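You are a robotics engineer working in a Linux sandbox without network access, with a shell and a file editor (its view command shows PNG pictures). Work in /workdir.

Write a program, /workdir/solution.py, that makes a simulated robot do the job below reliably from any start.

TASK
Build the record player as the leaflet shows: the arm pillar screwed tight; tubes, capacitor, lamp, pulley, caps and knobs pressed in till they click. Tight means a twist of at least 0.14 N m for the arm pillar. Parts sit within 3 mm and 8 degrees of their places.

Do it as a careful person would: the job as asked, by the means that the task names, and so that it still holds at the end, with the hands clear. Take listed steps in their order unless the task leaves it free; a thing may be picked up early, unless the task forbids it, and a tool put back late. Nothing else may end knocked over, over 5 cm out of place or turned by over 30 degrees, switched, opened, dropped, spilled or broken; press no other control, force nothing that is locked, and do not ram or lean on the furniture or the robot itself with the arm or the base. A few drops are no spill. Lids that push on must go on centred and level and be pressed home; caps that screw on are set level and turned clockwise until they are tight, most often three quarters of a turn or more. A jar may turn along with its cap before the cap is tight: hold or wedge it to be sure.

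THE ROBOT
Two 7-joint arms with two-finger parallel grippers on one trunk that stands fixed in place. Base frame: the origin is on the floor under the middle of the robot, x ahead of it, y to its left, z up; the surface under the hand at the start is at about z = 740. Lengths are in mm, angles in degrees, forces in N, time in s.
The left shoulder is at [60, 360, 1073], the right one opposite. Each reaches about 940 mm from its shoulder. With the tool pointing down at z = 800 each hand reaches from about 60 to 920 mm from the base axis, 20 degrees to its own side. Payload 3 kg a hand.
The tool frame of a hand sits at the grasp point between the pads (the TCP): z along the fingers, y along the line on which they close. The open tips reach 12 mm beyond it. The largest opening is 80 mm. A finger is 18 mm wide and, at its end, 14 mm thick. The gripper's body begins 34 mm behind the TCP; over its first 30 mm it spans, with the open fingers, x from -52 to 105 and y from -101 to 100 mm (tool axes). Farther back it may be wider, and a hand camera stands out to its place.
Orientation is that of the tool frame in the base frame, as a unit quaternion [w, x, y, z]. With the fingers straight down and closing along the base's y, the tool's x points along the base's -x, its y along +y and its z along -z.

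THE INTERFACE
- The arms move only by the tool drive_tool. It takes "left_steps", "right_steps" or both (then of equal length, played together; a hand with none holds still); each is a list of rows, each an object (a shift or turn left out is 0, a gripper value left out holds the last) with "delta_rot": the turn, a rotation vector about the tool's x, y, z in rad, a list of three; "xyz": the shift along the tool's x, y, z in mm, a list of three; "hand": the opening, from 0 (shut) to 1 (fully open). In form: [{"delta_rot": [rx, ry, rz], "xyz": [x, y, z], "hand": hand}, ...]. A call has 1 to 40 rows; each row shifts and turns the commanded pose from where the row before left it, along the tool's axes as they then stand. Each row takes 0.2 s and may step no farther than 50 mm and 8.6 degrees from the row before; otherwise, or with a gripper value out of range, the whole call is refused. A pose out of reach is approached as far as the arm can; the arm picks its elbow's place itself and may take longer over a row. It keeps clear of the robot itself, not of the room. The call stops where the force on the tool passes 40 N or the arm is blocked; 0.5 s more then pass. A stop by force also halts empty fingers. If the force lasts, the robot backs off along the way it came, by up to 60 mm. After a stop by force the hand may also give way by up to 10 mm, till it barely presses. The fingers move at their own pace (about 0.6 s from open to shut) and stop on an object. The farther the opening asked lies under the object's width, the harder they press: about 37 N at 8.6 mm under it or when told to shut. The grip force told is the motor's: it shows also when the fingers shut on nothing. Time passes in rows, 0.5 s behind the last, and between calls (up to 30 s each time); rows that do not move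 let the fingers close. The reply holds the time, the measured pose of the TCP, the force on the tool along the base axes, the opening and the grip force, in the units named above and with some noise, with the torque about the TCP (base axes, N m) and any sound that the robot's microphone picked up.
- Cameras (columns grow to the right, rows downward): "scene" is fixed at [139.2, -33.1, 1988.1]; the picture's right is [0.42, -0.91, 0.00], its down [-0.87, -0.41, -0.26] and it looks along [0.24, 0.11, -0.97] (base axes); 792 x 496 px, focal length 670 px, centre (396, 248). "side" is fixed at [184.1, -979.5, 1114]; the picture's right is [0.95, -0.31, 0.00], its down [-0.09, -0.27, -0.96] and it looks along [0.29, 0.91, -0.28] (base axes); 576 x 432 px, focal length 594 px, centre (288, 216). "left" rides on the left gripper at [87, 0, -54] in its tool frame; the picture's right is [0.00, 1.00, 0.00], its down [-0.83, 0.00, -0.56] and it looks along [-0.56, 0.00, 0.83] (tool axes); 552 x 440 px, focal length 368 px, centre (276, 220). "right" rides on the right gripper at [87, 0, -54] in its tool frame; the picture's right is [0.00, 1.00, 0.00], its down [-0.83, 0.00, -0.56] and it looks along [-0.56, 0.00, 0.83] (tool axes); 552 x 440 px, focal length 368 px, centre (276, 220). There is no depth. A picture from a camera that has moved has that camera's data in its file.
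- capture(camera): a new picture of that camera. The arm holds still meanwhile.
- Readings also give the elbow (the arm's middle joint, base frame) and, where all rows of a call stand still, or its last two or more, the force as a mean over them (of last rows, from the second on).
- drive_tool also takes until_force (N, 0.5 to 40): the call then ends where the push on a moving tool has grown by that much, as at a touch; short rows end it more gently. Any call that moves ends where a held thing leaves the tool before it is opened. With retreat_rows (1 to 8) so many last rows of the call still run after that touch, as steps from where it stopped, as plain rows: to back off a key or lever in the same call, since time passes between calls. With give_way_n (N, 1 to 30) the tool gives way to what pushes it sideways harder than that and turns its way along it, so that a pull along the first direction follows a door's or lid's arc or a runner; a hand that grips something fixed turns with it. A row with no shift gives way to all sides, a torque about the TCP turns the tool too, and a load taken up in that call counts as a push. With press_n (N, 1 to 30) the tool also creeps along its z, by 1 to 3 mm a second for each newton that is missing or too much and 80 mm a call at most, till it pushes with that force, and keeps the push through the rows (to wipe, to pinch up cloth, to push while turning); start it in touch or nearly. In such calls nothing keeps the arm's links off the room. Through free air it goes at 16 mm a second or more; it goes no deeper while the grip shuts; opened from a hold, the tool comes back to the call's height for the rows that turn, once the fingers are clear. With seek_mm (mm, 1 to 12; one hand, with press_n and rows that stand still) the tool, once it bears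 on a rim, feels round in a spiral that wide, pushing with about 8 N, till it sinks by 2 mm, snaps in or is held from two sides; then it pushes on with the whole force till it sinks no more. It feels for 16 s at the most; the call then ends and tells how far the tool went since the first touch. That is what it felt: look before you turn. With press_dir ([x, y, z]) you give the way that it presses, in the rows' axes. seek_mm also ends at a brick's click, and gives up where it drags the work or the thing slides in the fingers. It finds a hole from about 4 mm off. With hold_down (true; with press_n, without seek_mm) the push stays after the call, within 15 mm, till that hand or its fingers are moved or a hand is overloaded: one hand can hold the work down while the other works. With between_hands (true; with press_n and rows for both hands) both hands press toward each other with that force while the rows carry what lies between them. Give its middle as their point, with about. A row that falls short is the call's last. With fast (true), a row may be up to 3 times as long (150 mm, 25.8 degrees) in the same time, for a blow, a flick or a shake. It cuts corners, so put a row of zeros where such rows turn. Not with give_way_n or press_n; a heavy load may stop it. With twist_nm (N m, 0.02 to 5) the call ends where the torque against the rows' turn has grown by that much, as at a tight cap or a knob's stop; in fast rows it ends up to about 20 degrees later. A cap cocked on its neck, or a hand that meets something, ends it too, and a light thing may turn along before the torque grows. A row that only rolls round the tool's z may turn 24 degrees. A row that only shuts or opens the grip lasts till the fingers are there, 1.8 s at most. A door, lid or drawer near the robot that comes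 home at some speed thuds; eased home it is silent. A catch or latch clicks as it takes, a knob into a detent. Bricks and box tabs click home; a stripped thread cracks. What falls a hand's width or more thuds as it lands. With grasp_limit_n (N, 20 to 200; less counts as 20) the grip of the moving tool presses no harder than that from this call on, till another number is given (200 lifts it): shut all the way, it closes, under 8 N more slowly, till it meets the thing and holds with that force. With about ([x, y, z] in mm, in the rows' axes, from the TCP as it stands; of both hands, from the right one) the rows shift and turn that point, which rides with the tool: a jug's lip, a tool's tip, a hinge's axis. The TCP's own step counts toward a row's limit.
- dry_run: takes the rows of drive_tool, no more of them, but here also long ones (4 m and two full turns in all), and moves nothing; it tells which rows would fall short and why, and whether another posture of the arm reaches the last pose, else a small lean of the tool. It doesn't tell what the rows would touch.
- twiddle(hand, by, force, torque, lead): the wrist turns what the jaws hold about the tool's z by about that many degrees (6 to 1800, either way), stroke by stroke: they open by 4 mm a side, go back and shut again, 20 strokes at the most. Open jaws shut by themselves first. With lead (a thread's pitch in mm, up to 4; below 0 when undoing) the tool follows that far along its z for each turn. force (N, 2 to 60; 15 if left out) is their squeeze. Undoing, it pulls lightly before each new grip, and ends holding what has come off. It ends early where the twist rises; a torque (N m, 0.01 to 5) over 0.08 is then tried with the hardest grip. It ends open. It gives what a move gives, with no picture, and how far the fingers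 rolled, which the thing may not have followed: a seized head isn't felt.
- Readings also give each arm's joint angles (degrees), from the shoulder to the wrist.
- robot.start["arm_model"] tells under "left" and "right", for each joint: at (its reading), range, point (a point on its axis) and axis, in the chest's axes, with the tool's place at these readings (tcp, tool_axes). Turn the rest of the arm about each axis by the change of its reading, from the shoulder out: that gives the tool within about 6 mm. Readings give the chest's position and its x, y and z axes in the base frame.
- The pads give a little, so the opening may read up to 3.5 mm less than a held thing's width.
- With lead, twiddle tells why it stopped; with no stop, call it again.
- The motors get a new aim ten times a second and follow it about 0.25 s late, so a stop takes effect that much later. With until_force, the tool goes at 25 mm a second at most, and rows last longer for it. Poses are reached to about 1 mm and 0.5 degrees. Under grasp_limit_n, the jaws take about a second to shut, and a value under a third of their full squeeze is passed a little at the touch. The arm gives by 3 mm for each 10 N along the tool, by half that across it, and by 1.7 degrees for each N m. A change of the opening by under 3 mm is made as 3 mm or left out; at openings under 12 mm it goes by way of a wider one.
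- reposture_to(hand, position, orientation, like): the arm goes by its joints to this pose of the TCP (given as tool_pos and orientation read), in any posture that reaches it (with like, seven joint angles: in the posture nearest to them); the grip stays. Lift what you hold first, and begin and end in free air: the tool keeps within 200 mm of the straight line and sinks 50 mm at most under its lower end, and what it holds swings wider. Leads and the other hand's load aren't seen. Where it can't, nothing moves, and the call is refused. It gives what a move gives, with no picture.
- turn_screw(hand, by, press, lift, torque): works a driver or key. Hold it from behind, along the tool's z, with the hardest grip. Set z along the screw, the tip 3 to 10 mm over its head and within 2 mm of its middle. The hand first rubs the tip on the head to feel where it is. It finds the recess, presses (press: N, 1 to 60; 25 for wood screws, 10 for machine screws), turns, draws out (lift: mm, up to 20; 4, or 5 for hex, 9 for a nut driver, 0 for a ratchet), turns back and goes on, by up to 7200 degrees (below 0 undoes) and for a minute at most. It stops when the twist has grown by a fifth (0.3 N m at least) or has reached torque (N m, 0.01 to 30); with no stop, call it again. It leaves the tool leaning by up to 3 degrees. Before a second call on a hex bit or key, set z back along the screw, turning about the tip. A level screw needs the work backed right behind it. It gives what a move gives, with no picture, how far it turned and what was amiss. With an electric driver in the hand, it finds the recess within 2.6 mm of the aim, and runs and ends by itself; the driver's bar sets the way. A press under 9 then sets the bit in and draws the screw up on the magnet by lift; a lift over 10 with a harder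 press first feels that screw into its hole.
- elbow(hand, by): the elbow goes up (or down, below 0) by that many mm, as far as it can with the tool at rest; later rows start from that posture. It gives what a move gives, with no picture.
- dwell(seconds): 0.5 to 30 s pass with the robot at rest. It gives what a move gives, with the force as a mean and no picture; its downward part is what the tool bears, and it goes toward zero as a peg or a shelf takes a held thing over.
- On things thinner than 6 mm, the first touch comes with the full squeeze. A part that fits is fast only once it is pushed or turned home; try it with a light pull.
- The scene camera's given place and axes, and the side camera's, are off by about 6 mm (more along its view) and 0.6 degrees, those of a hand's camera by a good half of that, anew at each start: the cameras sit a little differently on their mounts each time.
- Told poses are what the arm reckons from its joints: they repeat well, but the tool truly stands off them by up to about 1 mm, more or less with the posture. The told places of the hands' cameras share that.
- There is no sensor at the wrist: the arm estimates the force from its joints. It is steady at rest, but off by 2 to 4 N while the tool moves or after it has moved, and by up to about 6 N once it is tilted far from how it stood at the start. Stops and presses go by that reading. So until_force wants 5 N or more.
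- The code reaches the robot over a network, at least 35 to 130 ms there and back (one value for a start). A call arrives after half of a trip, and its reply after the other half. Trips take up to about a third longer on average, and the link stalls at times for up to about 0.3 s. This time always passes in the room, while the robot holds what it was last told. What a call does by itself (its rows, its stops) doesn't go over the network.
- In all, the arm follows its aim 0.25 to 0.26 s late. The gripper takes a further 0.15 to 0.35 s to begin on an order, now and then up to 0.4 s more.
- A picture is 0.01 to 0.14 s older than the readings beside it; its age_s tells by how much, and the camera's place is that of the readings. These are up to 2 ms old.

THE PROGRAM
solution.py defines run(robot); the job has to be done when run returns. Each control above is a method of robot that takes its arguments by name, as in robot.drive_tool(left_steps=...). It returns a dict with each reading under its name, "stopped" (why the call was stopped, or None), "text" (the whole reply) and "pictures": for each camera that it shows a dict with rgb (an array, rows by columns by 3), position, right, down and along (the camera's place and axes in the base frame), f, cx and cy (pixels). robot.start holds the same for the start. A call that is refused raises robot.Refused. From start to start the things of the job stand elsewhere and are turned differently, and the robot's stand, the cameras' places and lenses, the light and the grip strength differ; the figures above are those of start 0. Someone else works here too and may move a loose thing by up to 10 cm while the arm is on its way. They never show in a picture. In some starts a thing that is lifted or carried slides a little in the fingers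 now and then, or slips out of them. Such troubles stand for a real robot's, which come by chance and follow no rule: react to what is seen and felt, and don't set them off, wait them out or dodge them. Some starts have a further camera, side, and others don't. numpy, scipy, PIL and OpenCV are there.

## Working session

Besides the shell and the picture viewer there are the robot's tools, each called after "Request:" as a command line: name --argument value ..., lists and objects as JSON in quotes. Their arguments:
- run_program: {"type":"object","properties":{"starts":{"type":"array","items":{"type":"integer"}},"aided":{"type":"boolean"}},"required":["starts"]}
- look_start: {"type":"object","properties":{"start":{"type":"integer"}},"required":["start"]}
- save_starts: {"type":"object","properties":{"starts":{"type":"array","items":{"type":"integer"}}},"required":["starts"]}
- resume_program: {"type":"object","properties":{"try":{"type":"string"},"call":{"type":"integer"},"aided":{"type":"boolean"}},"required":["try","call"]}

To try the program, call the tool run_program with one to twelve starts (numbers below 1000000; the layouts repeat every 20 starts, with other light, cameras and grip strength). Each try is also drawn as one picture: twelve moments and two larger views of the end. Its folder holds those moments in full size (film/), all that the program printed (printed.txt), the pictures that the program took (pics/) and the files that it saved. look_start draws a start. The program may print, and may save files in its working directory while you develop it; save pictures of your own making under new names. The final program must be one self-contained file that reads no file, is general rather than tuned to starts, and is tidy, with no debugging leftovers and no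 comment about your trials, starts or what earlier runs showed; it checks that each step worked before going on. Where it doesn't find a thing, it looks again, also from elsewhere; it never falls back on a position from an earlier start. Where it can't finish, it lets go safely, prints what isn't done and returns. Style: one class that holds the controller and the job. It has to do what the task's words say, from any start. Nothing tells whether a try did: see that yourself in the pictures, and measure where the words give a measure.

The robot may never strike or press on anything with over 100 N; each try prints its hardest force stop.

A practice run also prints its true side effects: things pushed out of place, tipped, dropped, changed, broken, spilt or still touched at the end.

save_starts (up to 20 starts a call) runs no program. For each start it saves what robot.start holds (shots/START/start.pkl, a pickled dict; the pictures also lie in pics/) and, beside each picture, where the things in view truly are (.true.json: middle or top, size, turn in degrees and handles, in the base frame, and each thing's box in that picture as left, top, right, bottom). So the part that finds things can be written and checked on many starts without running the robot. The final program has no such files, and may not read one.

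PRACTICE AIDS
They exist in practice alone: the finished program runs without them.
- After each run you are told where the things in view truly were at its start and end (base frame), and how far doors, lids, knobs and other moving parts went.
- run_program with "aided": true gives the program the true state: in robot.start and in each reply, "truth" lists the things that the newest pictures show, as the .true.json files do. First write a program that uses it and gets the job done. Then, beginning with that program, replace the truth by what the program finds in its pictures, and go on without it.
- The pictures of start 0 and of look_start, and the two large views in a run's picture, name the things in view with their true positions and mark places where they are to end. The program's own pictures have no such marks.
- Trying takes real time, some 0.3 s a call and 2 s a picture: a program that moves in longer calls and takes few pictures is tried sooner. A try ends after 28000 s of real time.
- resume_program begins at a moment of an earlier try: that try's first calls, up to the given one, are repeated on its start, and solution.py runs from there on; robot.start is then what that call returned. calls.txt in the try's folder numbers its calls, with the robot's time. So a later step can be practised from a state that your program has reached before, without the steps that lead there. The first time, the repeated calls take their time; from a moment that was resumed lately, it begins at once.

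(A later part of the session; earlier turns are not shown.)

```bash
cd /workdir && wc -l src/*.py dev/*.py && cat src/00_head.py src/10_models.py src/12_robot.py
```

```text
    77 src/00_head.py
    69 src/10_models.py
    46 src/12_robot.py
   196 src/20_vision.py
   202 src/30_find.py
   237 src/40_arms.py
   121 src/45_look.py
   964 dev/_all.py
    47 dev/base.py
    11 dev/build.py
    18 dev/colours.py
    15 dev/crops.py
    18 dev/deckfit.py
    24 dev/e1.py
    28 dev/e2.py
    36 dev/e3.py
    11 dev/e4.py
    15 dev/e5.py
    20 dev/findtest.py
    15 dev/geo.py
    25 dev/hand.py
    16 dev/hooks.py
    54 dev/kin.py
    12 dev/montage.py
    49 dev/partfit.py
    27 dev/rect.py
    18 dev/show.py
     2 dev/t.py
    29 dev/t2.py
    82 dev/vis.py
  2484 total
"""Builds the record player of the leaflet with two arms and their hand cameras.

Every thing is modelled by a few rods and boxes. The same models serve to find the things in
pictures (by fitting their edges) and to choose grasps and paths that touch nothing else.
Lengths are in mm; angles are in degrees unless they are joint angles or rotation vectors.
"""
import math
from copy import copy
from types import SimpleNamespace as Record

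import cv2
import numpy as np
from scipy import ndimage
from scipy.optimize import least_squares
from scipy.spatial.transform import Rotation

UP = np.array([0.0, 0.0, 1.0])
TOOL_DOWN = np.diag([-1.0, 1.0, -1.0])

# Colours as they look from above in neutral light.
WHITE = (225, 225, 225)
GREY = (105, 105, 100)
CREAM = (205, 188, 150)
PAPER = (190, 180, 165)
WINE = (135, 55, 55)
SOCKET = (62, 46, 44)
STEEL = (165, 165, 163)
GLASS = (112, 117, 115)
BLACK = (38, 38, 38)
SLATE = (66, 66, 68)
MAT = (52, 62, 68)
BRASS = (180, 130, 35)
COPPER = (170, 90, 40)
COIL = (165, 105, 45)
BROWN = (115, 72, 54)
RED = (165, 45, 45)
BLUE = (50, 78, 140)
GREEN = (55, 135, 70)


def rod(z0, z1, radius, colour, top_radius=None, hole=0.0, at=(0.0, 0.0)):
    """An upright cylinder or cone, possibly bored."""
    top_radius = radius if top_radius is None else top_radius
    at, widest = np.array(at, float), max(radius, top_radius)
    return Record(round=True, z0=z0, z1=z1, r0=radius, r1=top_radius, hole=hole, at=at,
                  low=np.r_[at - widest, z0], high=np.r_[at + widest, z1], colour=np.log(colour))


def box(xs, ys, zs, colour):
    low, high = np.array([xs, ys, zs], float).T
    return Record(round=False, low=low, high=high, colour=np.log(colour))


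def fence(at, inner, wall, height, colour):
    """Four walls round a rectangular seat of the given inner half sizes."""
    (x, y), (a, b) = at, inner
    return [box((x - a - wall, x + a + wall), sorted((y + s * b, y + s * (b + wall))), (0, height), colour)
            for s in (-1, 1)] + \
           [box(sorted((x + s * a, x + s * (a + wall))), (y - b, y + b), (0, height), colour) for s in (-1, 1)]


def turn(axis, degrees):
    return Rotation.from_euler(axis, degrees, degrees=True).as_matrix()


def spin(vector):
    return Rotation.from_rotvec(vector).as_matrix()


def rotvec(matrix):
    return Rotation.from_matrix(matrix).as_rotvec()


def unit(vector):
    return vector / np.maximum(np.linalg.norm(vector, axis=-1, keepdims=True), 1e-9)


DECK_HALF = (121.0, 166.0)
DECK_HEIGHT = 62.0
PIN = (150, 148, 140)


def pin(at, radius, height, foot=0.0):
    """A steel pin with a tapered tip."""
    return [rod(foot, height - 4, radius, PIN, at=at), rod(height - 4, height, radius, PIN, 0.6 * radius, at=at)]


# The chassis, about the middle of its top: x to its back, y to its left.
DECK = [
    box((-121, 121), (-166, 166), (-0.3, 0), CREAM), box((-121, 121), (-166, 166), (-DECK_HEIGHT, -0.3), WINE),
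    rod(0, 8, 15.3, SOCKET, hole=10, at=(96.5, 140.4)), rod(0, 8, 15.3, SOCKET, hole=10, at=(96.5, 90.3)),
    rod(0, 7, 17.8, SOCKET, hole=12.6, at=(96.5, 36.1)), rod(0, 6, 11.8, SOCKET, hole=6.8, at=(36.2, -60.1)),
    *fence((92.2, -28), (17.9, 21), 2.4, 6.4, PIN), *fence((-50, -122.1), (7.9, 7.9), 3.2, 10, SOCKET),
    *pin((-23.9, 68), 4, 57.5), *pin((-3.05, 28.3), 2.5, 15), rod(0, 3.6, 7, PIN, at=(-23.9, 7.5)),
    *pin((-23.9, 7.5), 2.9, 20.3, 3.6), *pin((-10, -60.1), 3, 14.5), *pin((-56, -60.1), 3, 14.5),
    *pin((-100.1, -60.1), 3, 14.5), rod(0, 14.3, 3.4, PIN, at=(62.6, -121.9))]

# The leaflet's board, about the middle of its lower edge, with z up along it.
LEAFLET_HALF = 211.0
LEAFLET_LEAN = 31.0
LEAFLET = [box((0, 2), (-LEAFLET_HALF, LEAFLET_HALF), (0, 305), PAPER)]
LEAFLET_STAND = [box((20, 190), (-LEAFLET_HALF, LEAFLET_HALF), (0, 3), PAPER)]


def kind(shape, key, lies=None, symmetry=0):
    """A kind of part, about the middle of its underside as it is to stand.

    key: colour, place and radius of its most telling patch. lies: tilt and height of the origin
    when it lies on its side. symmetry: how many ways round it looks alike (0: it is round).
    """
    return Record(shape=shape, key=key, lies=lies, symmetry=symmetry)


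KINDS = {
    "platter": kind([rod(0, 17.2, 87.2, STEEL), rod(17.2, 17.4, 85.5, MAT), rod(17.2, 38, 18.9, STEEL, hole=4.5),
                     *[rod(17.4, 17.5, 30.2 + 9.6 * k, STEEL, hole=27.8 + 9.6 * k) for k in range(6)]],
                    (STEEL, (0, 0, 34), 18)),
    "tone arm": kind([box((-6, 6), (-130, -10), (0, 10.5), CREAM), rod(0, 11, 12, CREAM, hole=3.5),
                      box((-6, 6), (10, 49), (0, 6.5), CREAM), *pin((0, 40), 3, 26, 6.5),
                      box((-10.8, 10.8), (-168, -131), (0, 13.3), CREAM),
                      box((-5, 5), (-163, -139.5), (13.3, 14), BRASS)], (BRASS, (0, -151, 14), 6), symmetry=1),
    "transformer": kind([box((-19.6, 19.6), (-17, 17), (0, 3.5), STEEL), box((-19.8, 19.8), (-8, 8), (3.5, 40), (55, 55, 57)),
                         box((-9.8, 9.8), (-16.4, 16.4), (5, 32.5), COIL)], ((55, 55, 57), (0, 0, 30), 14), symmetry=2),
    "capacitor": kind([rod(0, 3, 10, BLACK, 11.7), rod(3, 10, 11.7, BLACK), rod(10, 55.3, 15.7, BLUE)],
                      (BLUE, (0, 0, 33), 17), lies=(90, 16.0)),
    "idler wheel": kind([rod(0, 10, 20.6, BLACK, hole=14), rod(0, 10.2, 14, STEEL, hole=3.4)], (STEEL, (0, 0, 10), 12)),
    "tube": kind([rod(0, 10, 9, SLATE), rod(10, 26, 15.3, (50, 50, 50)), rod(26, 62, 13.3, GLASS),
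                  rod(62, 73, 13.3, GLASS, 6)], (BLACK, (0, 0, 17), 11), lies=(94, 17.3)),
    "arm pillar": kind([rod(0, 36, 13.2, STEEL), *pin((0, 0), 2.9, 60, 36)], (STEEL, (0, 0, 18), 13), lies=(90, 13.2)),
    "spindle cap": kind([rod(0, 14.5, 16.1, RED)], (RED, (0, 0, 10), 15)),
    "speed knob": kind([rod(0, 17, 13.4, BROWN)], (BROWN, (0, 0, 12), 13)),
    "control knob": kind([rod(0, 17.2, 11.5, CREAM)], (CREAM, (0, 0, 15), 11)),
    "bearing": kind([rod(0, 20.7, 11, COPPER, hole=4.6)], (COPPER, (0, 0, 14), 11)),
    "pivot cap": kind([rod(0, 15.8, 10.8, BRASS)], (BRASS, (0, 0, 11), 11)),
    "pulley": kind([rod(0, 17, 7.9, BRASS)], (BRASS, (0, 0, 11), 8)),
    "lamp": kind([rod(0, 2.5, 4.6, STEEL, 6.3), rod(2.5, 6.8, 6.3, STEEL), rod(6.8, 15, 8.8, STEEL),
                  rod(15, 20.3, 7.5, GREEN, 6.8), rod(20.3, 23.5, 6.8, GREEN, 3.7)], (GREEN, (0, 0, 19), 5), lies=(90, 9.0)),
    "arm rest": kind([box((-6.7, 6.7), (-6.7, 6.7), (0, 32), BLACK), box((-12.4, 12.4), (-7, 7), (32, 36), BLACK),
                      box((7.5, 13), (-7, 7), (36, 44.2), BLACK), box((-13, -7.5), (-7, 7), (36, 44.2), BLACK)],
                     (BLACK, (0, 0, 28), 11), symmetry=2),
    "counterweight": kind([rod(0, 15, 11.8, SLATE, hole=3.4)], ((52, 52, 53), (0, 0, 9), 11)),
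}


SURE = 0.4

def mirrored(opening, pieces):
    """Boxes on both fingers; their y counts outward from the pad's face."""
    return [box(xs, sorted(side * (opening / 2 + y) for y in ys), zs, colour) for xs, ys, zs, colour in pieces for side in (-1, 1)]


# A finger as the hand's camera sees it (pad, plate and slanting stem), and the room that it takes.
STEM = [((-9, 9), (8.2, 18), (-11, -6.8), WHITE), ((-9.5, 9.5), (10, 22), (-17, -11), WHITE),
        ((-10.5, 10.5), (12, 26), (-36, -17), WHITE)]
FINGER_SEEN = [((-7.5, 9.1), (-0.4, 9.3), (-6.5, 9.05), BLACK), ((-7, 9), (9.3, 14.4), (-6.8, 9.05), WHITE)] + STEM
FINGERTIP = [((-9, 9), (0, 14.5), (-6.8, 12), BLACK)]

# The gripper's body, the box on its back, the camera with its stalk, and the wrist.
HAND = [box((-17.5, 17.5), (-103, 103), (-60, -34), STEEL), box((-31, 31), (-103, 103), (-104, -60), STEEL),
        box((-52, -28), (-17, 17), (-82, -46.5), STEEL), box((88, 101), (-14, 14), (-56, -48), BLACK),
        box((74, 110), (-14, 14), (-81, -58), BLACK), box((30, 76), (-10, 10), (-95, -66), BLACK),
        rod(-175, -104, 46, STEEL), box((-25, 25), (40, 93), (-155, -113), STEEL)]

# Balls round the arm: the joint whose point they hang on, whose axis they lie along, how far, and their radii.
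ARM_BALLS = [(6, 6, 90, 52), (6, 6, 125, 52), (4, 5, 0, 62), (4, 5, 55, 58), (4, 5, -55, 58),
             (4, 4, 90, 85), (4, 4, 180, 80), (4, 4, 270, 72), (3, 3, 0, 100)]

NEAT_POSTURE = np.radians([0, 20, 0, 110, 0, 55, 0])


class Trouble(Exception):
    """A step didn't go as planned."""


class RecordPlayerBuilder:
    def __init__(self, robot):
        self.robot = robot
        self.arms = [self.read_arm("left", 1), self.read_arm("right", -1)]
        self.absorb(robot.start)
        for arm in self.arms:
            arm.camera = self.read_camera(arm)
            arm.rest = self.postures(arm, np.array([[340.0, 470.0 * arm.sign, 1120.0]]), turn("y", 10)[None] @ TOOL_DOWN)[0][0]
        self.columns = [Record(shape=[rod(-400, 90, 100, STEEL)], p=arm.points[0], R=np.eye(3)) for arm in self.arms]
        self.table = 740.0
        self.deck = self.leaflet = None
        self.surroundings, self.loose, self.built = [], [], []
        self.skins = {}

    def things(self, but=None):
        known = [self.deck, self.leaflet] + self.loose + self.built
        return [thing for thing in known if thing is not None and thing is not but]
```

```bash
cd /workdir && cat src/20_vision.py src/30_find.py
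```

```text
    # ------------------------------------------------------------------ models in pictures

    @staticmethod
    def cast_solid(solid, eye, rays):
        """Where rays from the eye first meet a solid: distances (inf for a miss) and normals."""
        rays = np.where(np.abs(rays) < 1e-9, 1e-9, rays)
        if not solid.round:
            one, other = (solid.low - eye) / rays, (solid.high - eye) / rays
            entry = np.minimum(one, other)
            depth = entry.max(1)
            depth[(depth > np.maximum(one, other).min(1)) | (depth < 0)] = np.inf
            return depth, -np.sign(rays) * np.eye(3)[entry.argmax(1)]
        start, flat = eye[:2] - solid.at, rays[:, :2]
        taper = (solid.r1 - solid.r0) / (solid.z1 - solid.z0)
        height, radius = (solid.z1, solid.r1) if eye[2] > solid.z0 else (solid.z0, solid.r0)
        depth = (height - eye[2]) / rays[:, 2]
        off = np.hypot(*(start + depth[:, None] * flat).T)
        depth[(off > radius) | (off < solid.hole) | (depth < 0)] = np.inf
        normal = np.outer(-np.sign(rays[:, 2]), UP)
        walls = [(solid.r0, taper, 1)] + ([(solid.hole, 0.0, -1)] if solid.hole else [])
        for radius, slope, side in walls:
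            level = radius + slope * (eye[2] - solid.z0)
            a = (flat ** 2).sum(1) - (slope * rays[:, 2]) ** 2 + 1e-12
            b = flat @ start - level * slope * rays[:, 2]
            square = b * b - a * (start @ start - level * level)
            t = (-b - side * np.sqrt(np.maximum(square, 0))) / a
            z = eye[2] + t * rays[:, 2]
            hit = (square > 0) & (t > 0) & (t < depth) & (z >= solid.z0) & (z <= solid.z1)
            depth[hit] = t[hit]
            normal[hit, :2] = side * unit(start + t[hit, None] * flat[hit])
            normal[hit, 2] = -slope
        return depth, unit(normal)

    @staticmethod
    def may_hit(low, high, eye, rays):
        """Which rays pass through the ball round a box."""
        towards = (low + high) / 2 - eye
        return towards @ towards - np.maximum(rays @ towards, 0) ** 2 < (high - low) @ (high - low) / 4 + 1

    def cast(self, view, pixels, things):
        """What pixels should show: depth, log colour and the index of the thing (-1 for the table)."""
        rays = self.rays(view, pixels)
        depth = (self.table - view.p[2]) / np.minimum(rays[:, 2], -1e-6)
        colour = np.tile(np.log(GREY), (len(rays), 1))
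        index = np.full(len(rays), -1)
        for number, thing in enumerate(things):
            eye, local = (view.p - thing.p) @ thing.R, rays @ thing.R
            reached = np.flatnonzero(self.may_hit(*self.bounds(thing.shape), eye, local))
            for solid in thing.shape if len(reached) else ():
                near = reached[self.may_hit(solid.low, solid.high, eye, local[reached])]
                if len(near):
                    found, normal = self.cast_solid(solid, eye, local[near])
                    first = found < depth[near]
                    near = near[first]
                    shade = np.log(0.6 + 0.4 * np.maximum(normal[first] @ thing.R[2], -0.3))
                    depth[near], index[near] = found[first], number
                    colour[near] = solid.colour + shade[:, None]
        return depth, colour, index

    @staticmethod
    def bounds(shape):
        return np.min([solid.low for solid in shape], 0), np.max([solid.high for solid in shape], 0)

    @staticmethod
    def rays(view, pixels):
        return unit(np.c_[(pixels - view.centre) / view.f, np.ones(len(pixels))] @ view.R.T)

    @staticmethod
    def project(view, points):
        local = (points - view.p) @ view.R
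        return view.centre + view.f * local[..., :2] / np.maximum(local[..., 2:], 1.0)

    @staticmethod
    def in_frame(view, pixels, border=0):
        size = np.array(view.log.shape[1::-1]) - 1
        return ((pixels >= border) & (pixels <= size - border)).all(-1)

    @staticmethod
    def sample(image, pixels):
        grid = np.asarray(pixels, np.float32)
        return cv2.remap(image, grid.reshape(len(grid), -1, 2), None, cv2.INTER_LINEAR,
                         borderMode=cv2.BORDER_REPLICATE).reshape(grid.shape[:-1] + image.shape[2:])

    @staticmethod
    def outline(shape, eye, step):
        """Points and tangents along a shape's edges and along its contours as seen from the eye."""
        points, tangents, lines = [], [], []
        for s in shape:
            if not s.round:
                for axis in range(3):
                    for corner in np.ndindex(2, 2):
                        start = np.where(np.insert(corner, axis, 0), s.high, s.low)
                        lines.append((start, np.where(np.arange(3) == axis, s.high, start)))
                continue
            for z, r in ((s.z0, s.r0), (s.z1, s.r1), (s.z0, s.hole), (s.z1, s.hole)):
                if r:
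                    angle = np.linspace(0, 2 * np.pi, max(8, int(2 * np.pi * r / step)), endpoint=False)
                    cos, sin = np.cos(angle), np.sin(angle)
                    points.append(np.c_[s.at[0] + r * cos, s.at[1] + r * sin, np.full(len(cos), z)])
                    tangents.append(np.c_[-sin, cos, 0 * cos])
            away = eye[:2] - s.at
            level = (s.r0 + (s.r1 - s.r0) * (eye[2] - s.z0) / (s.z1 - s.z0)) / (np.hypot(*away) + 1e-9)
            for side in (-1, 1) if abs(level) < 1 else ():
                angle = math.atan2(away[1], away[0]) + side * math.acos(level)
                out = np.array([math.cos(angle), math.sin(angle)])
                lines.append((np.r_[s.at + s.r0 * out, s.z0], np.r_[s.at + s.r1 * out, s.z1]))
        for start, end in lines:
            count = int(np.linalg.norm(end - start) / step + 0.5)
            if count:
                points.append(start + np.outer((np.arange(count) + 0.5) / count, end - start))
                tangents.append(np.tile(unit(end - start), (count, 1)))
        return np.vstack(points), np.vstack(tangents)

    def edges(self, view, thing, others, spacing=3.0):
        """The thing's visible edges: points, pixels, normals and the colour step across each."""
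        eye = (view.p - thing.p) @ thing.R
        low, high = self.bounds(thing.shape)
        step = spacing * np.linalg.norm(eye - (low + high) / 2) / view.f
        local, tangents = self.outline(thing.shape, eye, step)
        points = local @ thing.R.T + thing.p
        pixels = self.project(view, points)
        along = unit(self.project(view, points + 0.1 * tangents @ thing.R.T) - pixels)
        normals = np.c_[-along[:, 1], along[:, 0]]
        keep = np.flatnonzero(self.in_frame(view, pixels, 3))
        probes = pixels[keep] + np.array([0, 0.7, -0.7])[:, None, None] * normals[keep]
        depth, colour, index = self.cast(view, probes.reshape(-1, 2), [thing] + others)
        colour, index = colour.reshape(3, -1, 3), index.reshape(3, -1)
        contrast = colour[1] - colour[2]
        plain = np.linalg.norm(contrast, axis=1) > 0.4
        faint = ~plain & (index[1] != index[2])
        contrast[faint] = 1.0
        seen = depth[:len(keep)] > np.linalg.norm(points[keep] - view.p, axis=1) - 1.0
        seen &= (plain | faint) & (index[1:] == 0).any(0)
        keep = keep[seen]
        return Record(index=keep, points=points[keep], pixels=pixels[keep], normals=normals[keep],
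                      contrast=unit(contrast[seen]), faint=faint[seen])

    @staticmethod
    def response(gradient, edges):
        """How strongly colour gradients (edge, trial, colour) agree with the edges' expected steps."""
        strength = np.einsum("ntc,nc->nt", gradient, edges.contrast)
        return np.where(edges.faint[:, None], 0.7 * np.abs(strength), strength)

    def match(self, view, edges, reach):
        """For each model edge, the offset of the picture's edge along its normal, and its strength."""
        offsets = np.arange(-reach - 0.5, reach + 0.6, 0.5)
        line = edges.pixels[:, None] + offsets[:, None] * edges.normals[:, None]
        half = 0.6 * edges.normals[:, None]
        ahead, behind = self.sample(view.rgb, line + half), self.sample(view.rgb, line - half)
        mean = self.sample(view.smooth, edges.pixels)[:, None]
        strength = self.response((ahead - behind) / mean, edges)
        middle = strength[:, 1:-1]
        peak = (middle >= strength[:, :-2]) & (middle > strength[:, 2:])
        merit = peak * np.sqrt(np.clip(middle, 0, 0.6)) * np.exp(-0.5 * (offsets[1:-1] / reach) ** 2)
        best, rows = merit.argmax(1) + 1, np.arange(len(line))
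        before, top, after = (strength[rows, best + k] for k in (-1, 0, 1))
        shift = 0.25 * (before - after) / np.minimum(before - 2 * top + after, -1e-6)
        return offsets[best] + np.clip(shift, -0.25, 0.25), top * (merit.max(1) > 0)

    def mismatch(self, view, thing, others, reach):
        """The offsets and strengths of a thing's edges, and how they change as it shifts and turns."""
        edges = self.edges(view, thing, others)
        if not len(edges.pixels):
            return np.zeros(0), np.zeros(0), np.zeros((0, 3)), np.zeros((0, 3))
        local = (edges.points - view.p) @ view.R
        slant = (edges.normals * local[:, :2]).sum(1) / local[:, 2]
        push = np.c_[edges.normals, -slant] * view.f / local[:, 2:] @ view.R.T
        return *self.match(view, edges, reach), push, edges.points

    @staticmethod
    def solve(rows, offset, strength, reach, sofar):
        """The step that best removes the offsets, heedless of stray ones, and the share of edges that then fit."""
        trust, step = np.clip((strength - 0.05) / 0.25, 0, 1), np.zeros(len(sofar))
        for width in reach * np.array([1, 0.6, 0.4, 0.3, 0.3]):
            weight = trust / (1 + ((offset - rows @ step) / width) ** 2) ** 2
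            step = np.linalg.solve(rows.T @ (rows * weight[:, None]) + np.eye(len(step)), rows.T @ (weight * offset) - sofar)
        fits = np.clip(strength / 0.15, 0, 1) * (np.abs(offset - rows @ step) < 1.2)
        return step, float(fits.sum() / max(len(fits), 1))

    def fit(self, views, thing, others, freedom, reaches=(6, 3, 2, 1.5), axes=np.eye(3), pivot=None):
        """Moves the thing till its edges lie on those of the pictures; gives the share that do.

        freedom: how far it may be expected to shift (mm) and turn (degrees) along each of the axes.
        """
        basis = np.kron(np.eye(2), axes) * np.r_[freedom[:3], np.radians(freedom[3:])]
        pivot = thing.p if pivot is None else pivot
        total, share = np.zeros(6), 0.0
        for reach in reaches:
            found = [self.mismatch(view, thing, others + [view.fingers], reach) for view in views]
            offset, strength, push, points = map(np.concatenate, zip(*found))
            step, share = self.solve(np.c_[push, np.cross(points - pivot, push)] @ basis, offset, strength, reach, total)
            total += step
            shift, rotation = (basis @ step)[:3], spin((basis @ step)[3:])
            thing.p, thing.R, pivot = pivot + shift + rotation @ (thing.p - pivot), rotation @ thing.R, pivot + shift
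        return share

    # ------------------------------------------------------------------ finding things

    def mosaic(self, views, height, hidden):
        """A map of how far a level plane looks lighter and warmer than the table, 4 mm to the cell."""
        grid = np.stack(np.meshgrid(np.arange(150, 1200, 4.0), np.arange(-800, 800, 4.0), [height], indexing="ij"), -1)[:, :, 0]
        total, count = np.zeros(grid.shape[:2]), np.zeros(grid.shape[:2])
        for view in views:
            bare = self.expect(view, hidden)[1] < 0
            light, warm = view.log.mean(2), view.log[..., 0] - view.log[..., 2]
            greyest = bare & (warm < np.percentile(warm[bare], 35)) & (light > np.percentile(light[bare], 15))
            pale = np.clip((light - np.median(light[greyest]) - 0.1) / 0.25, 0, 1)
            pale *= np.clip((warm - np.median(warm[greyest]) - 0.01) / 0.05, 0, 1)
            pixels = self.project(view, grid)
            shown = self.in_frame(view, pixels) & (self.sample(bare.astype(np.float32), pixels) > 0.99)
            total += shown * self.sample(pale.astype(np.float32), pixels)
            count += shown
        return grid, ((total - count / 2) / np.maximum(count, 1)).astype(np.float32)

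    def find_patches(self, views, height, light, dark, yaws, hidden, count):
        """The turns and places at which one rectangle looks light and the rest of a larger one dark."""
        grid, pale = self.mosaic(views, height, hidden)
        cells = np.stack(np.meshgrid(*[np.arange(-260, 261, 4.0)] * 2, [0.0], indexing="ij"), -1)[:, :, 0]
        scores = []
        for yaw in yaws:
            local = (cells @ turn("z", yaw))[..., :2]
            inner, outer = (((local >= low) & (local <= high)).all(-1) for low, high in (light, dark))
            kernel = inner / inner.sum() - (outer & ~inner) / (outer & ~inner).sum()
            scores.append(cv2.filter2D(pale, -1, kernel.astype(np.float32), borderType=cv2.BORDER_CONSTANT))
        best, turns = np.max(scores, 0), np.argmax(scores, 0)
        peaks = np.argwhere(best == ndimage.maximum_filter(best, 15))
        peaks = sorted(map(tuple, peaks), key=lambda cell: -best[cell])[:count]
        return [(yaws[turns[cell]], grid[cell]) for cell in peaks]

    def find_deck(self, views):
        half = np.array(DECK_HALF)
        for yaw, place in self.find_patches(views, self.table + DECK_HEIGHT, (-half, half), (-half - 20, half + 20),
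                                            range(-90, 90, 3), [], 3):
            ways = [Record(name="chassis", shape=DECK, p=place, R=turn("z", yaw + more)) for more in (0, 180)]
            shown = [view for view in views if self.in_frame(view, self.project(view, place), -50)]
            shares = [np.mean([self.fit([view], copy(deck), [], (6, 6, 3, 0.3, 0.3, 2), (14, 10, 6, 3, 2)) for view in shown] or [0])
                      for deck in ways]
            if max(shares) > 0.5:
                deck = ways[int(np.argmax(shares))]
                self.fit(shown, deck, [], (6, 6, 2, 0, 0, 2), (10, 6, 4))
                return deck
        return None

    def find_leaflet(self, views):
        half, found = LEAFLET_HALF, []
        for yaw, place in self.find_patches(views, self.table, ((0, -half), (30, half)), ((-25, -half - 30), (30, half + 30)),
                                            range(-45, 46, 2), [self.deck], 4):
            board = Record(name="leaflet", shape=LEAFLET, p=place, R=turn("z", yaw) @ turn("y", LEAFLET_LEAN))
            share = self.fit(views, board, [self.deck], (6, 15, 0.5, 0, 1, 2), (14, 10, 6, 3, 2), turn("z", yaw))
            found.append((share * (board.p[0] > self.deck.p[0]), board))
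        share, board = max(found, key=lambda item: item[0])
        self.log('leaflet', [round(item[0], 2) for item in found], board.p - self.deck.p)  #D
        return board if share > 0.3 else None

    def expect(self, view, things):
        """The picture that the known things and the fingers should give: log colours and indices."""
        height, width = view.log.shape[:2]
        pixels = np.stack(np.meshgrid(np.arange(1.5, width, 4), np.arange(1.5, height, 4)), -1)
        _, colour, index = self.cast(view, pixels.reshape(-1, 2), things + [view.fingers])
        colour, index = colour.reshape(*pixels.shape[:2], 3), index.reshape(pixels.shape[:2])
        return [cv2.resize(image.astype(np.float32), (width, height), interpolation=cv2.INTER_NEAREST) for image in (colour, index)]

    def balance(self, view, things):
        """Takes the light's strength and tint out of a picture, and marks what the known things don't explain."""
        expected, index = self.expect(view, things)
        flat = cv2.erode((np.abs(cv2.Laplacian(expected[..., 0], -1)) < 1e-3).astype(np.uint8), np.ones((7, 7))) > 0
        bare = flat & ((index < 0) | np.isclose(expected[..., 0], math.log(CREAM[0]), atol=0.01))
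        gain = cv2.GaussianBlur(view.log, (0, 0), 0.8) - expected
        local = np.median(gain[bare], 0) if bare.any() else np.zeros(3)
        for slack, size in ((0.3, 60), (0.15, 30), (0.1, 20)):
            weight = (bare * self.likeness(gain - local, np.zeros(3), 0.08, slack)).astype(np.float32)[::4, ::4, None] + 1e-4
            small = np.concatenate([(gain - local)[::4, ::4] * (weight - 1e-4), weight], 2).astype(np.float32)
            small = cv2.GaussianBlur(small, (0, 0), size / 4)
            local = local + cv2.resize(small[..., :3] / (small[..., 3:] + 0.01), view.log.shape[1::-1])
        view.plain = (gain - local + expected).astype(np.float32)
        view.odd = (bare * (1 - self.likeness(gain - local, np.zeros(3), 0.1, 0.22))).astype(np.float32)
        view.slopes = [cv2.Sobel(cv2.GaussianBlur(view.rgb, (0, 0), 0.8), -1, *order, scale=0.25) / view.smooth
                       for order in ((1, 0), (0, 1))]

    @staticmethod
    def likeness(seen, colour, hue_slack=None, light_slack=0.4):
        """How alike log colours are, from 0 to 1."""
        gap = seen - colour
        light = gap.mean(-1)
        if hue_slack is None:
            hue_slack = 0.09 + 0.25 * np.linalg.norm(colour - colour.mean(-1, keepdims=True), axis=-1)
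        return np.exp(-0.5 * (((gap - light[..., None]) ** 2).sum(-1) / hue_slack ** 2 + (light / light_slack) ** 2))

    def seeds(self, view, name, count=5):
        """Pixels at which the key patch of a kind of part may lie."""
        colour, _, radius = KINDS[name].key
        size = radius * view.f / (view.p[2] - self.table) * max(-view.R[2, 2], 0.7)
        key = (view.odd * self.likeness(view.plain, np.log(colour))).astype(np.float32)
        blob = cv2.GaussianBlur(key, (0, 0), 0.6 * size) - 0.8 * cv2.GaussianBlur(key, (0, 0), 1.5 * size)
        rows, columns = np.nonzero((blob == ndimage.maximum_filter(blob, int(2 * size) | 1)) & (blob > 0.07))
        order = np.argsort(-blob[rows, columns])[:count]
        return np.c_[columns, rows][order].astype(float)

    def guesses(self, view, name, pixel, pose, others):
        """The likeliest places of a part in a resting pose (tilt, height) whose key patch lies near a pixel."""
        model, (tilt, height) = KINDS[name], pose
        low, high = self.bounds(model.shape)
        step = min(15.0, 400 / np.linalg.norm(np.maximum(high - model.key[1], model.key[1] - low)))
        span = 360 if model.symmetry == 1 or tilt % 180 else 180 if model.symmetry else 1
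        spacing = max(1.0, view.f / (view.p[2] - self.table))
        shifts = spacing * np.stack(np.meshgrid(*[np.arange(-6, 6.1, 1.5)] * 2), -1).reshape(-1, 2)
        found = []
        for yaw in np.arange(0, span, step):
            R = turn("z", yaw) @ turn("y", tilt)
            key = R @ model.key[1]

            def place(at):
                ray = self.rays(view, at[None])[0]
                return view.p + ray * (height + key[2] - view.p[2]) / min(ray[2], -0.1) - key

            part = Record(name=name, shape=model.shape, R=R, p=place(pixel))
            edges = self.edges(view, part, others + [view.fingers], 4 * spacing)
            if len(edges.pixels) > 8:
                spots = edges.pixels[:, None] + shifts
                gradient = sum(self.sample(view.slopes[k], spots) * edges.normals[:, None, k:k + 1] for k in (0, 1))
                score = np.clip(self.response(gradient, edges) / 0.3, -0.3, 1).sum(0) / (len(spots) + 10)
                part.p = place(pixel + shifts[score.argmax()])
                found.append((score.max(), part))
        scores = np.array([score for score, _ in found])
        peaks = np.flatnonzero((scores >= np.roll(scores, 1)) & (scores >= np.roll(scores, -1)) & (scores > 0.25))
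        return [found[k][1] for k in peaks[np.argsort(-scores[peaks])][:2]]

    def colour_fit(self, view, part, others):
        """How much of the part is in view, how well its colours agree, and how bare it is round it."""
        low, high = self.bounds(part.shape)
        corners = np.array([np.where(corner, high, low) for corner in np.ndindex(2, 2, 2)])
        pixels = self.project(view, corners @ part.R.T + part.p)
        low, high = pixels.min(0), pixels.max(0)
        grid = np.stack(np.meshgrid(*np.linspace(1.1 * low - 0.1 * high, 1.1 * high - 0.1 * low, 32).T), -1).reshape(-1, 2)
        whole = self.cast(view, grid, [part])[2] == 0
        _, colour, index = self.cast(view, grid, [part] + others + [view.fingers])
        seen, framed = self.sample(view.plain, grid), self.in_frame(view, grid)
        inside = (index == 0) & framed
        ring = np.diff([ndimage.binary_dilation(whole.reshape(32, 32), iterations=k) for k in (1, 3)], axis=0).ravel()
        ring &= framed & (index != len(others) + 1)
        if not inside.any() or not ring.any():
            return 0.0, 0.0, 0.0
        return (inside.sum() / whole.sum(), self.likeness(seen[inside], colour[inside], None, 0.5).mean(),
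                self.likeness(seen[ring], colour[ring] - 0.1, 0.12, 0.35).mean())

    def showing(self, views, part, others, least=0.5):
        """The views in which enough of a part should be seen."""
        size = np.ptp(self.bounds(part.shape))
        views = [view for view in views if self.in_frame(view, self.project(view, part.p), -4 * size)]
        return [view for view in views if self.colour_fit(view, part, others)[0] > least]

    def judge(self, views, part, others, reaches=(4, 3, 2)):
        """Fits a resting part to the pictures that show it, and tells how sure that makes it."""
        views = self.showing(views, part, others)
        if not views:
            return 0.0
        share = self.fit(views, part, others, (4, 4, 0, 0, 0, 8), reaches)
        _, colours, bare = np.mean([self.colour_fit(view, part, others) for view in views], 0)
        part.terms = share, colours, bare, len(views)  #D
        return share * math.sqrt(colours * bare)

    def candidates(self, views, name, poses, others):
        """Every place at which the pictures may show a part of this kind, the surest first."""
        found = []
        for view in views:
            for pixel in self.seeds(view, name):
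                for pose in poses:
                    for part in self.guesses(view, name, pixel, pose, others):
                        same = any(np.linalg.norm(part.p - old.p) < 4 and np.trace(part.R.T @ old.R) > 2.9 for old in found)
                        if not same and self.within_reach(part.p):
                            part.sure = self.judge(views, part, others)
                            found.append(part)
        return sorted(found, key=lambda part: -part.sure)

    def within_reach(self, point):
        return 180 < point[0] < 1050 and abs(point[1]) < 850

    def usual_pose(self, name):
        tilt, height = KINDS[name].lies or (0, 0.0)
        return tilt, self.table + height

    def overlap(self, part, others):
        """Whether the part would share its room with one of the others."""
        core = np.array([np.mean(self.bounds([solid]), 0) for solid in part.shape]) @ part.R.T + part.p
        return bool(others) and self.distance(core, others).min() < 2.0

    def find_parts(self, views, names):
        """Looks for the named parts in their usual poses; the large kinds claim their places first."""
        known = self.things()
        for view in views:
            self.balance(view, known)
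        for name in [name for name in KINDS if name in names]:
            wanted = names.count(name)
            for part in self.candidates(views, name, [self.usual_pose(name)], known):
                if wanted and part.sure > SURE and not self.overlap(part, self.things()):
                    self.loose.append(part)
                    wanted -= 1
```

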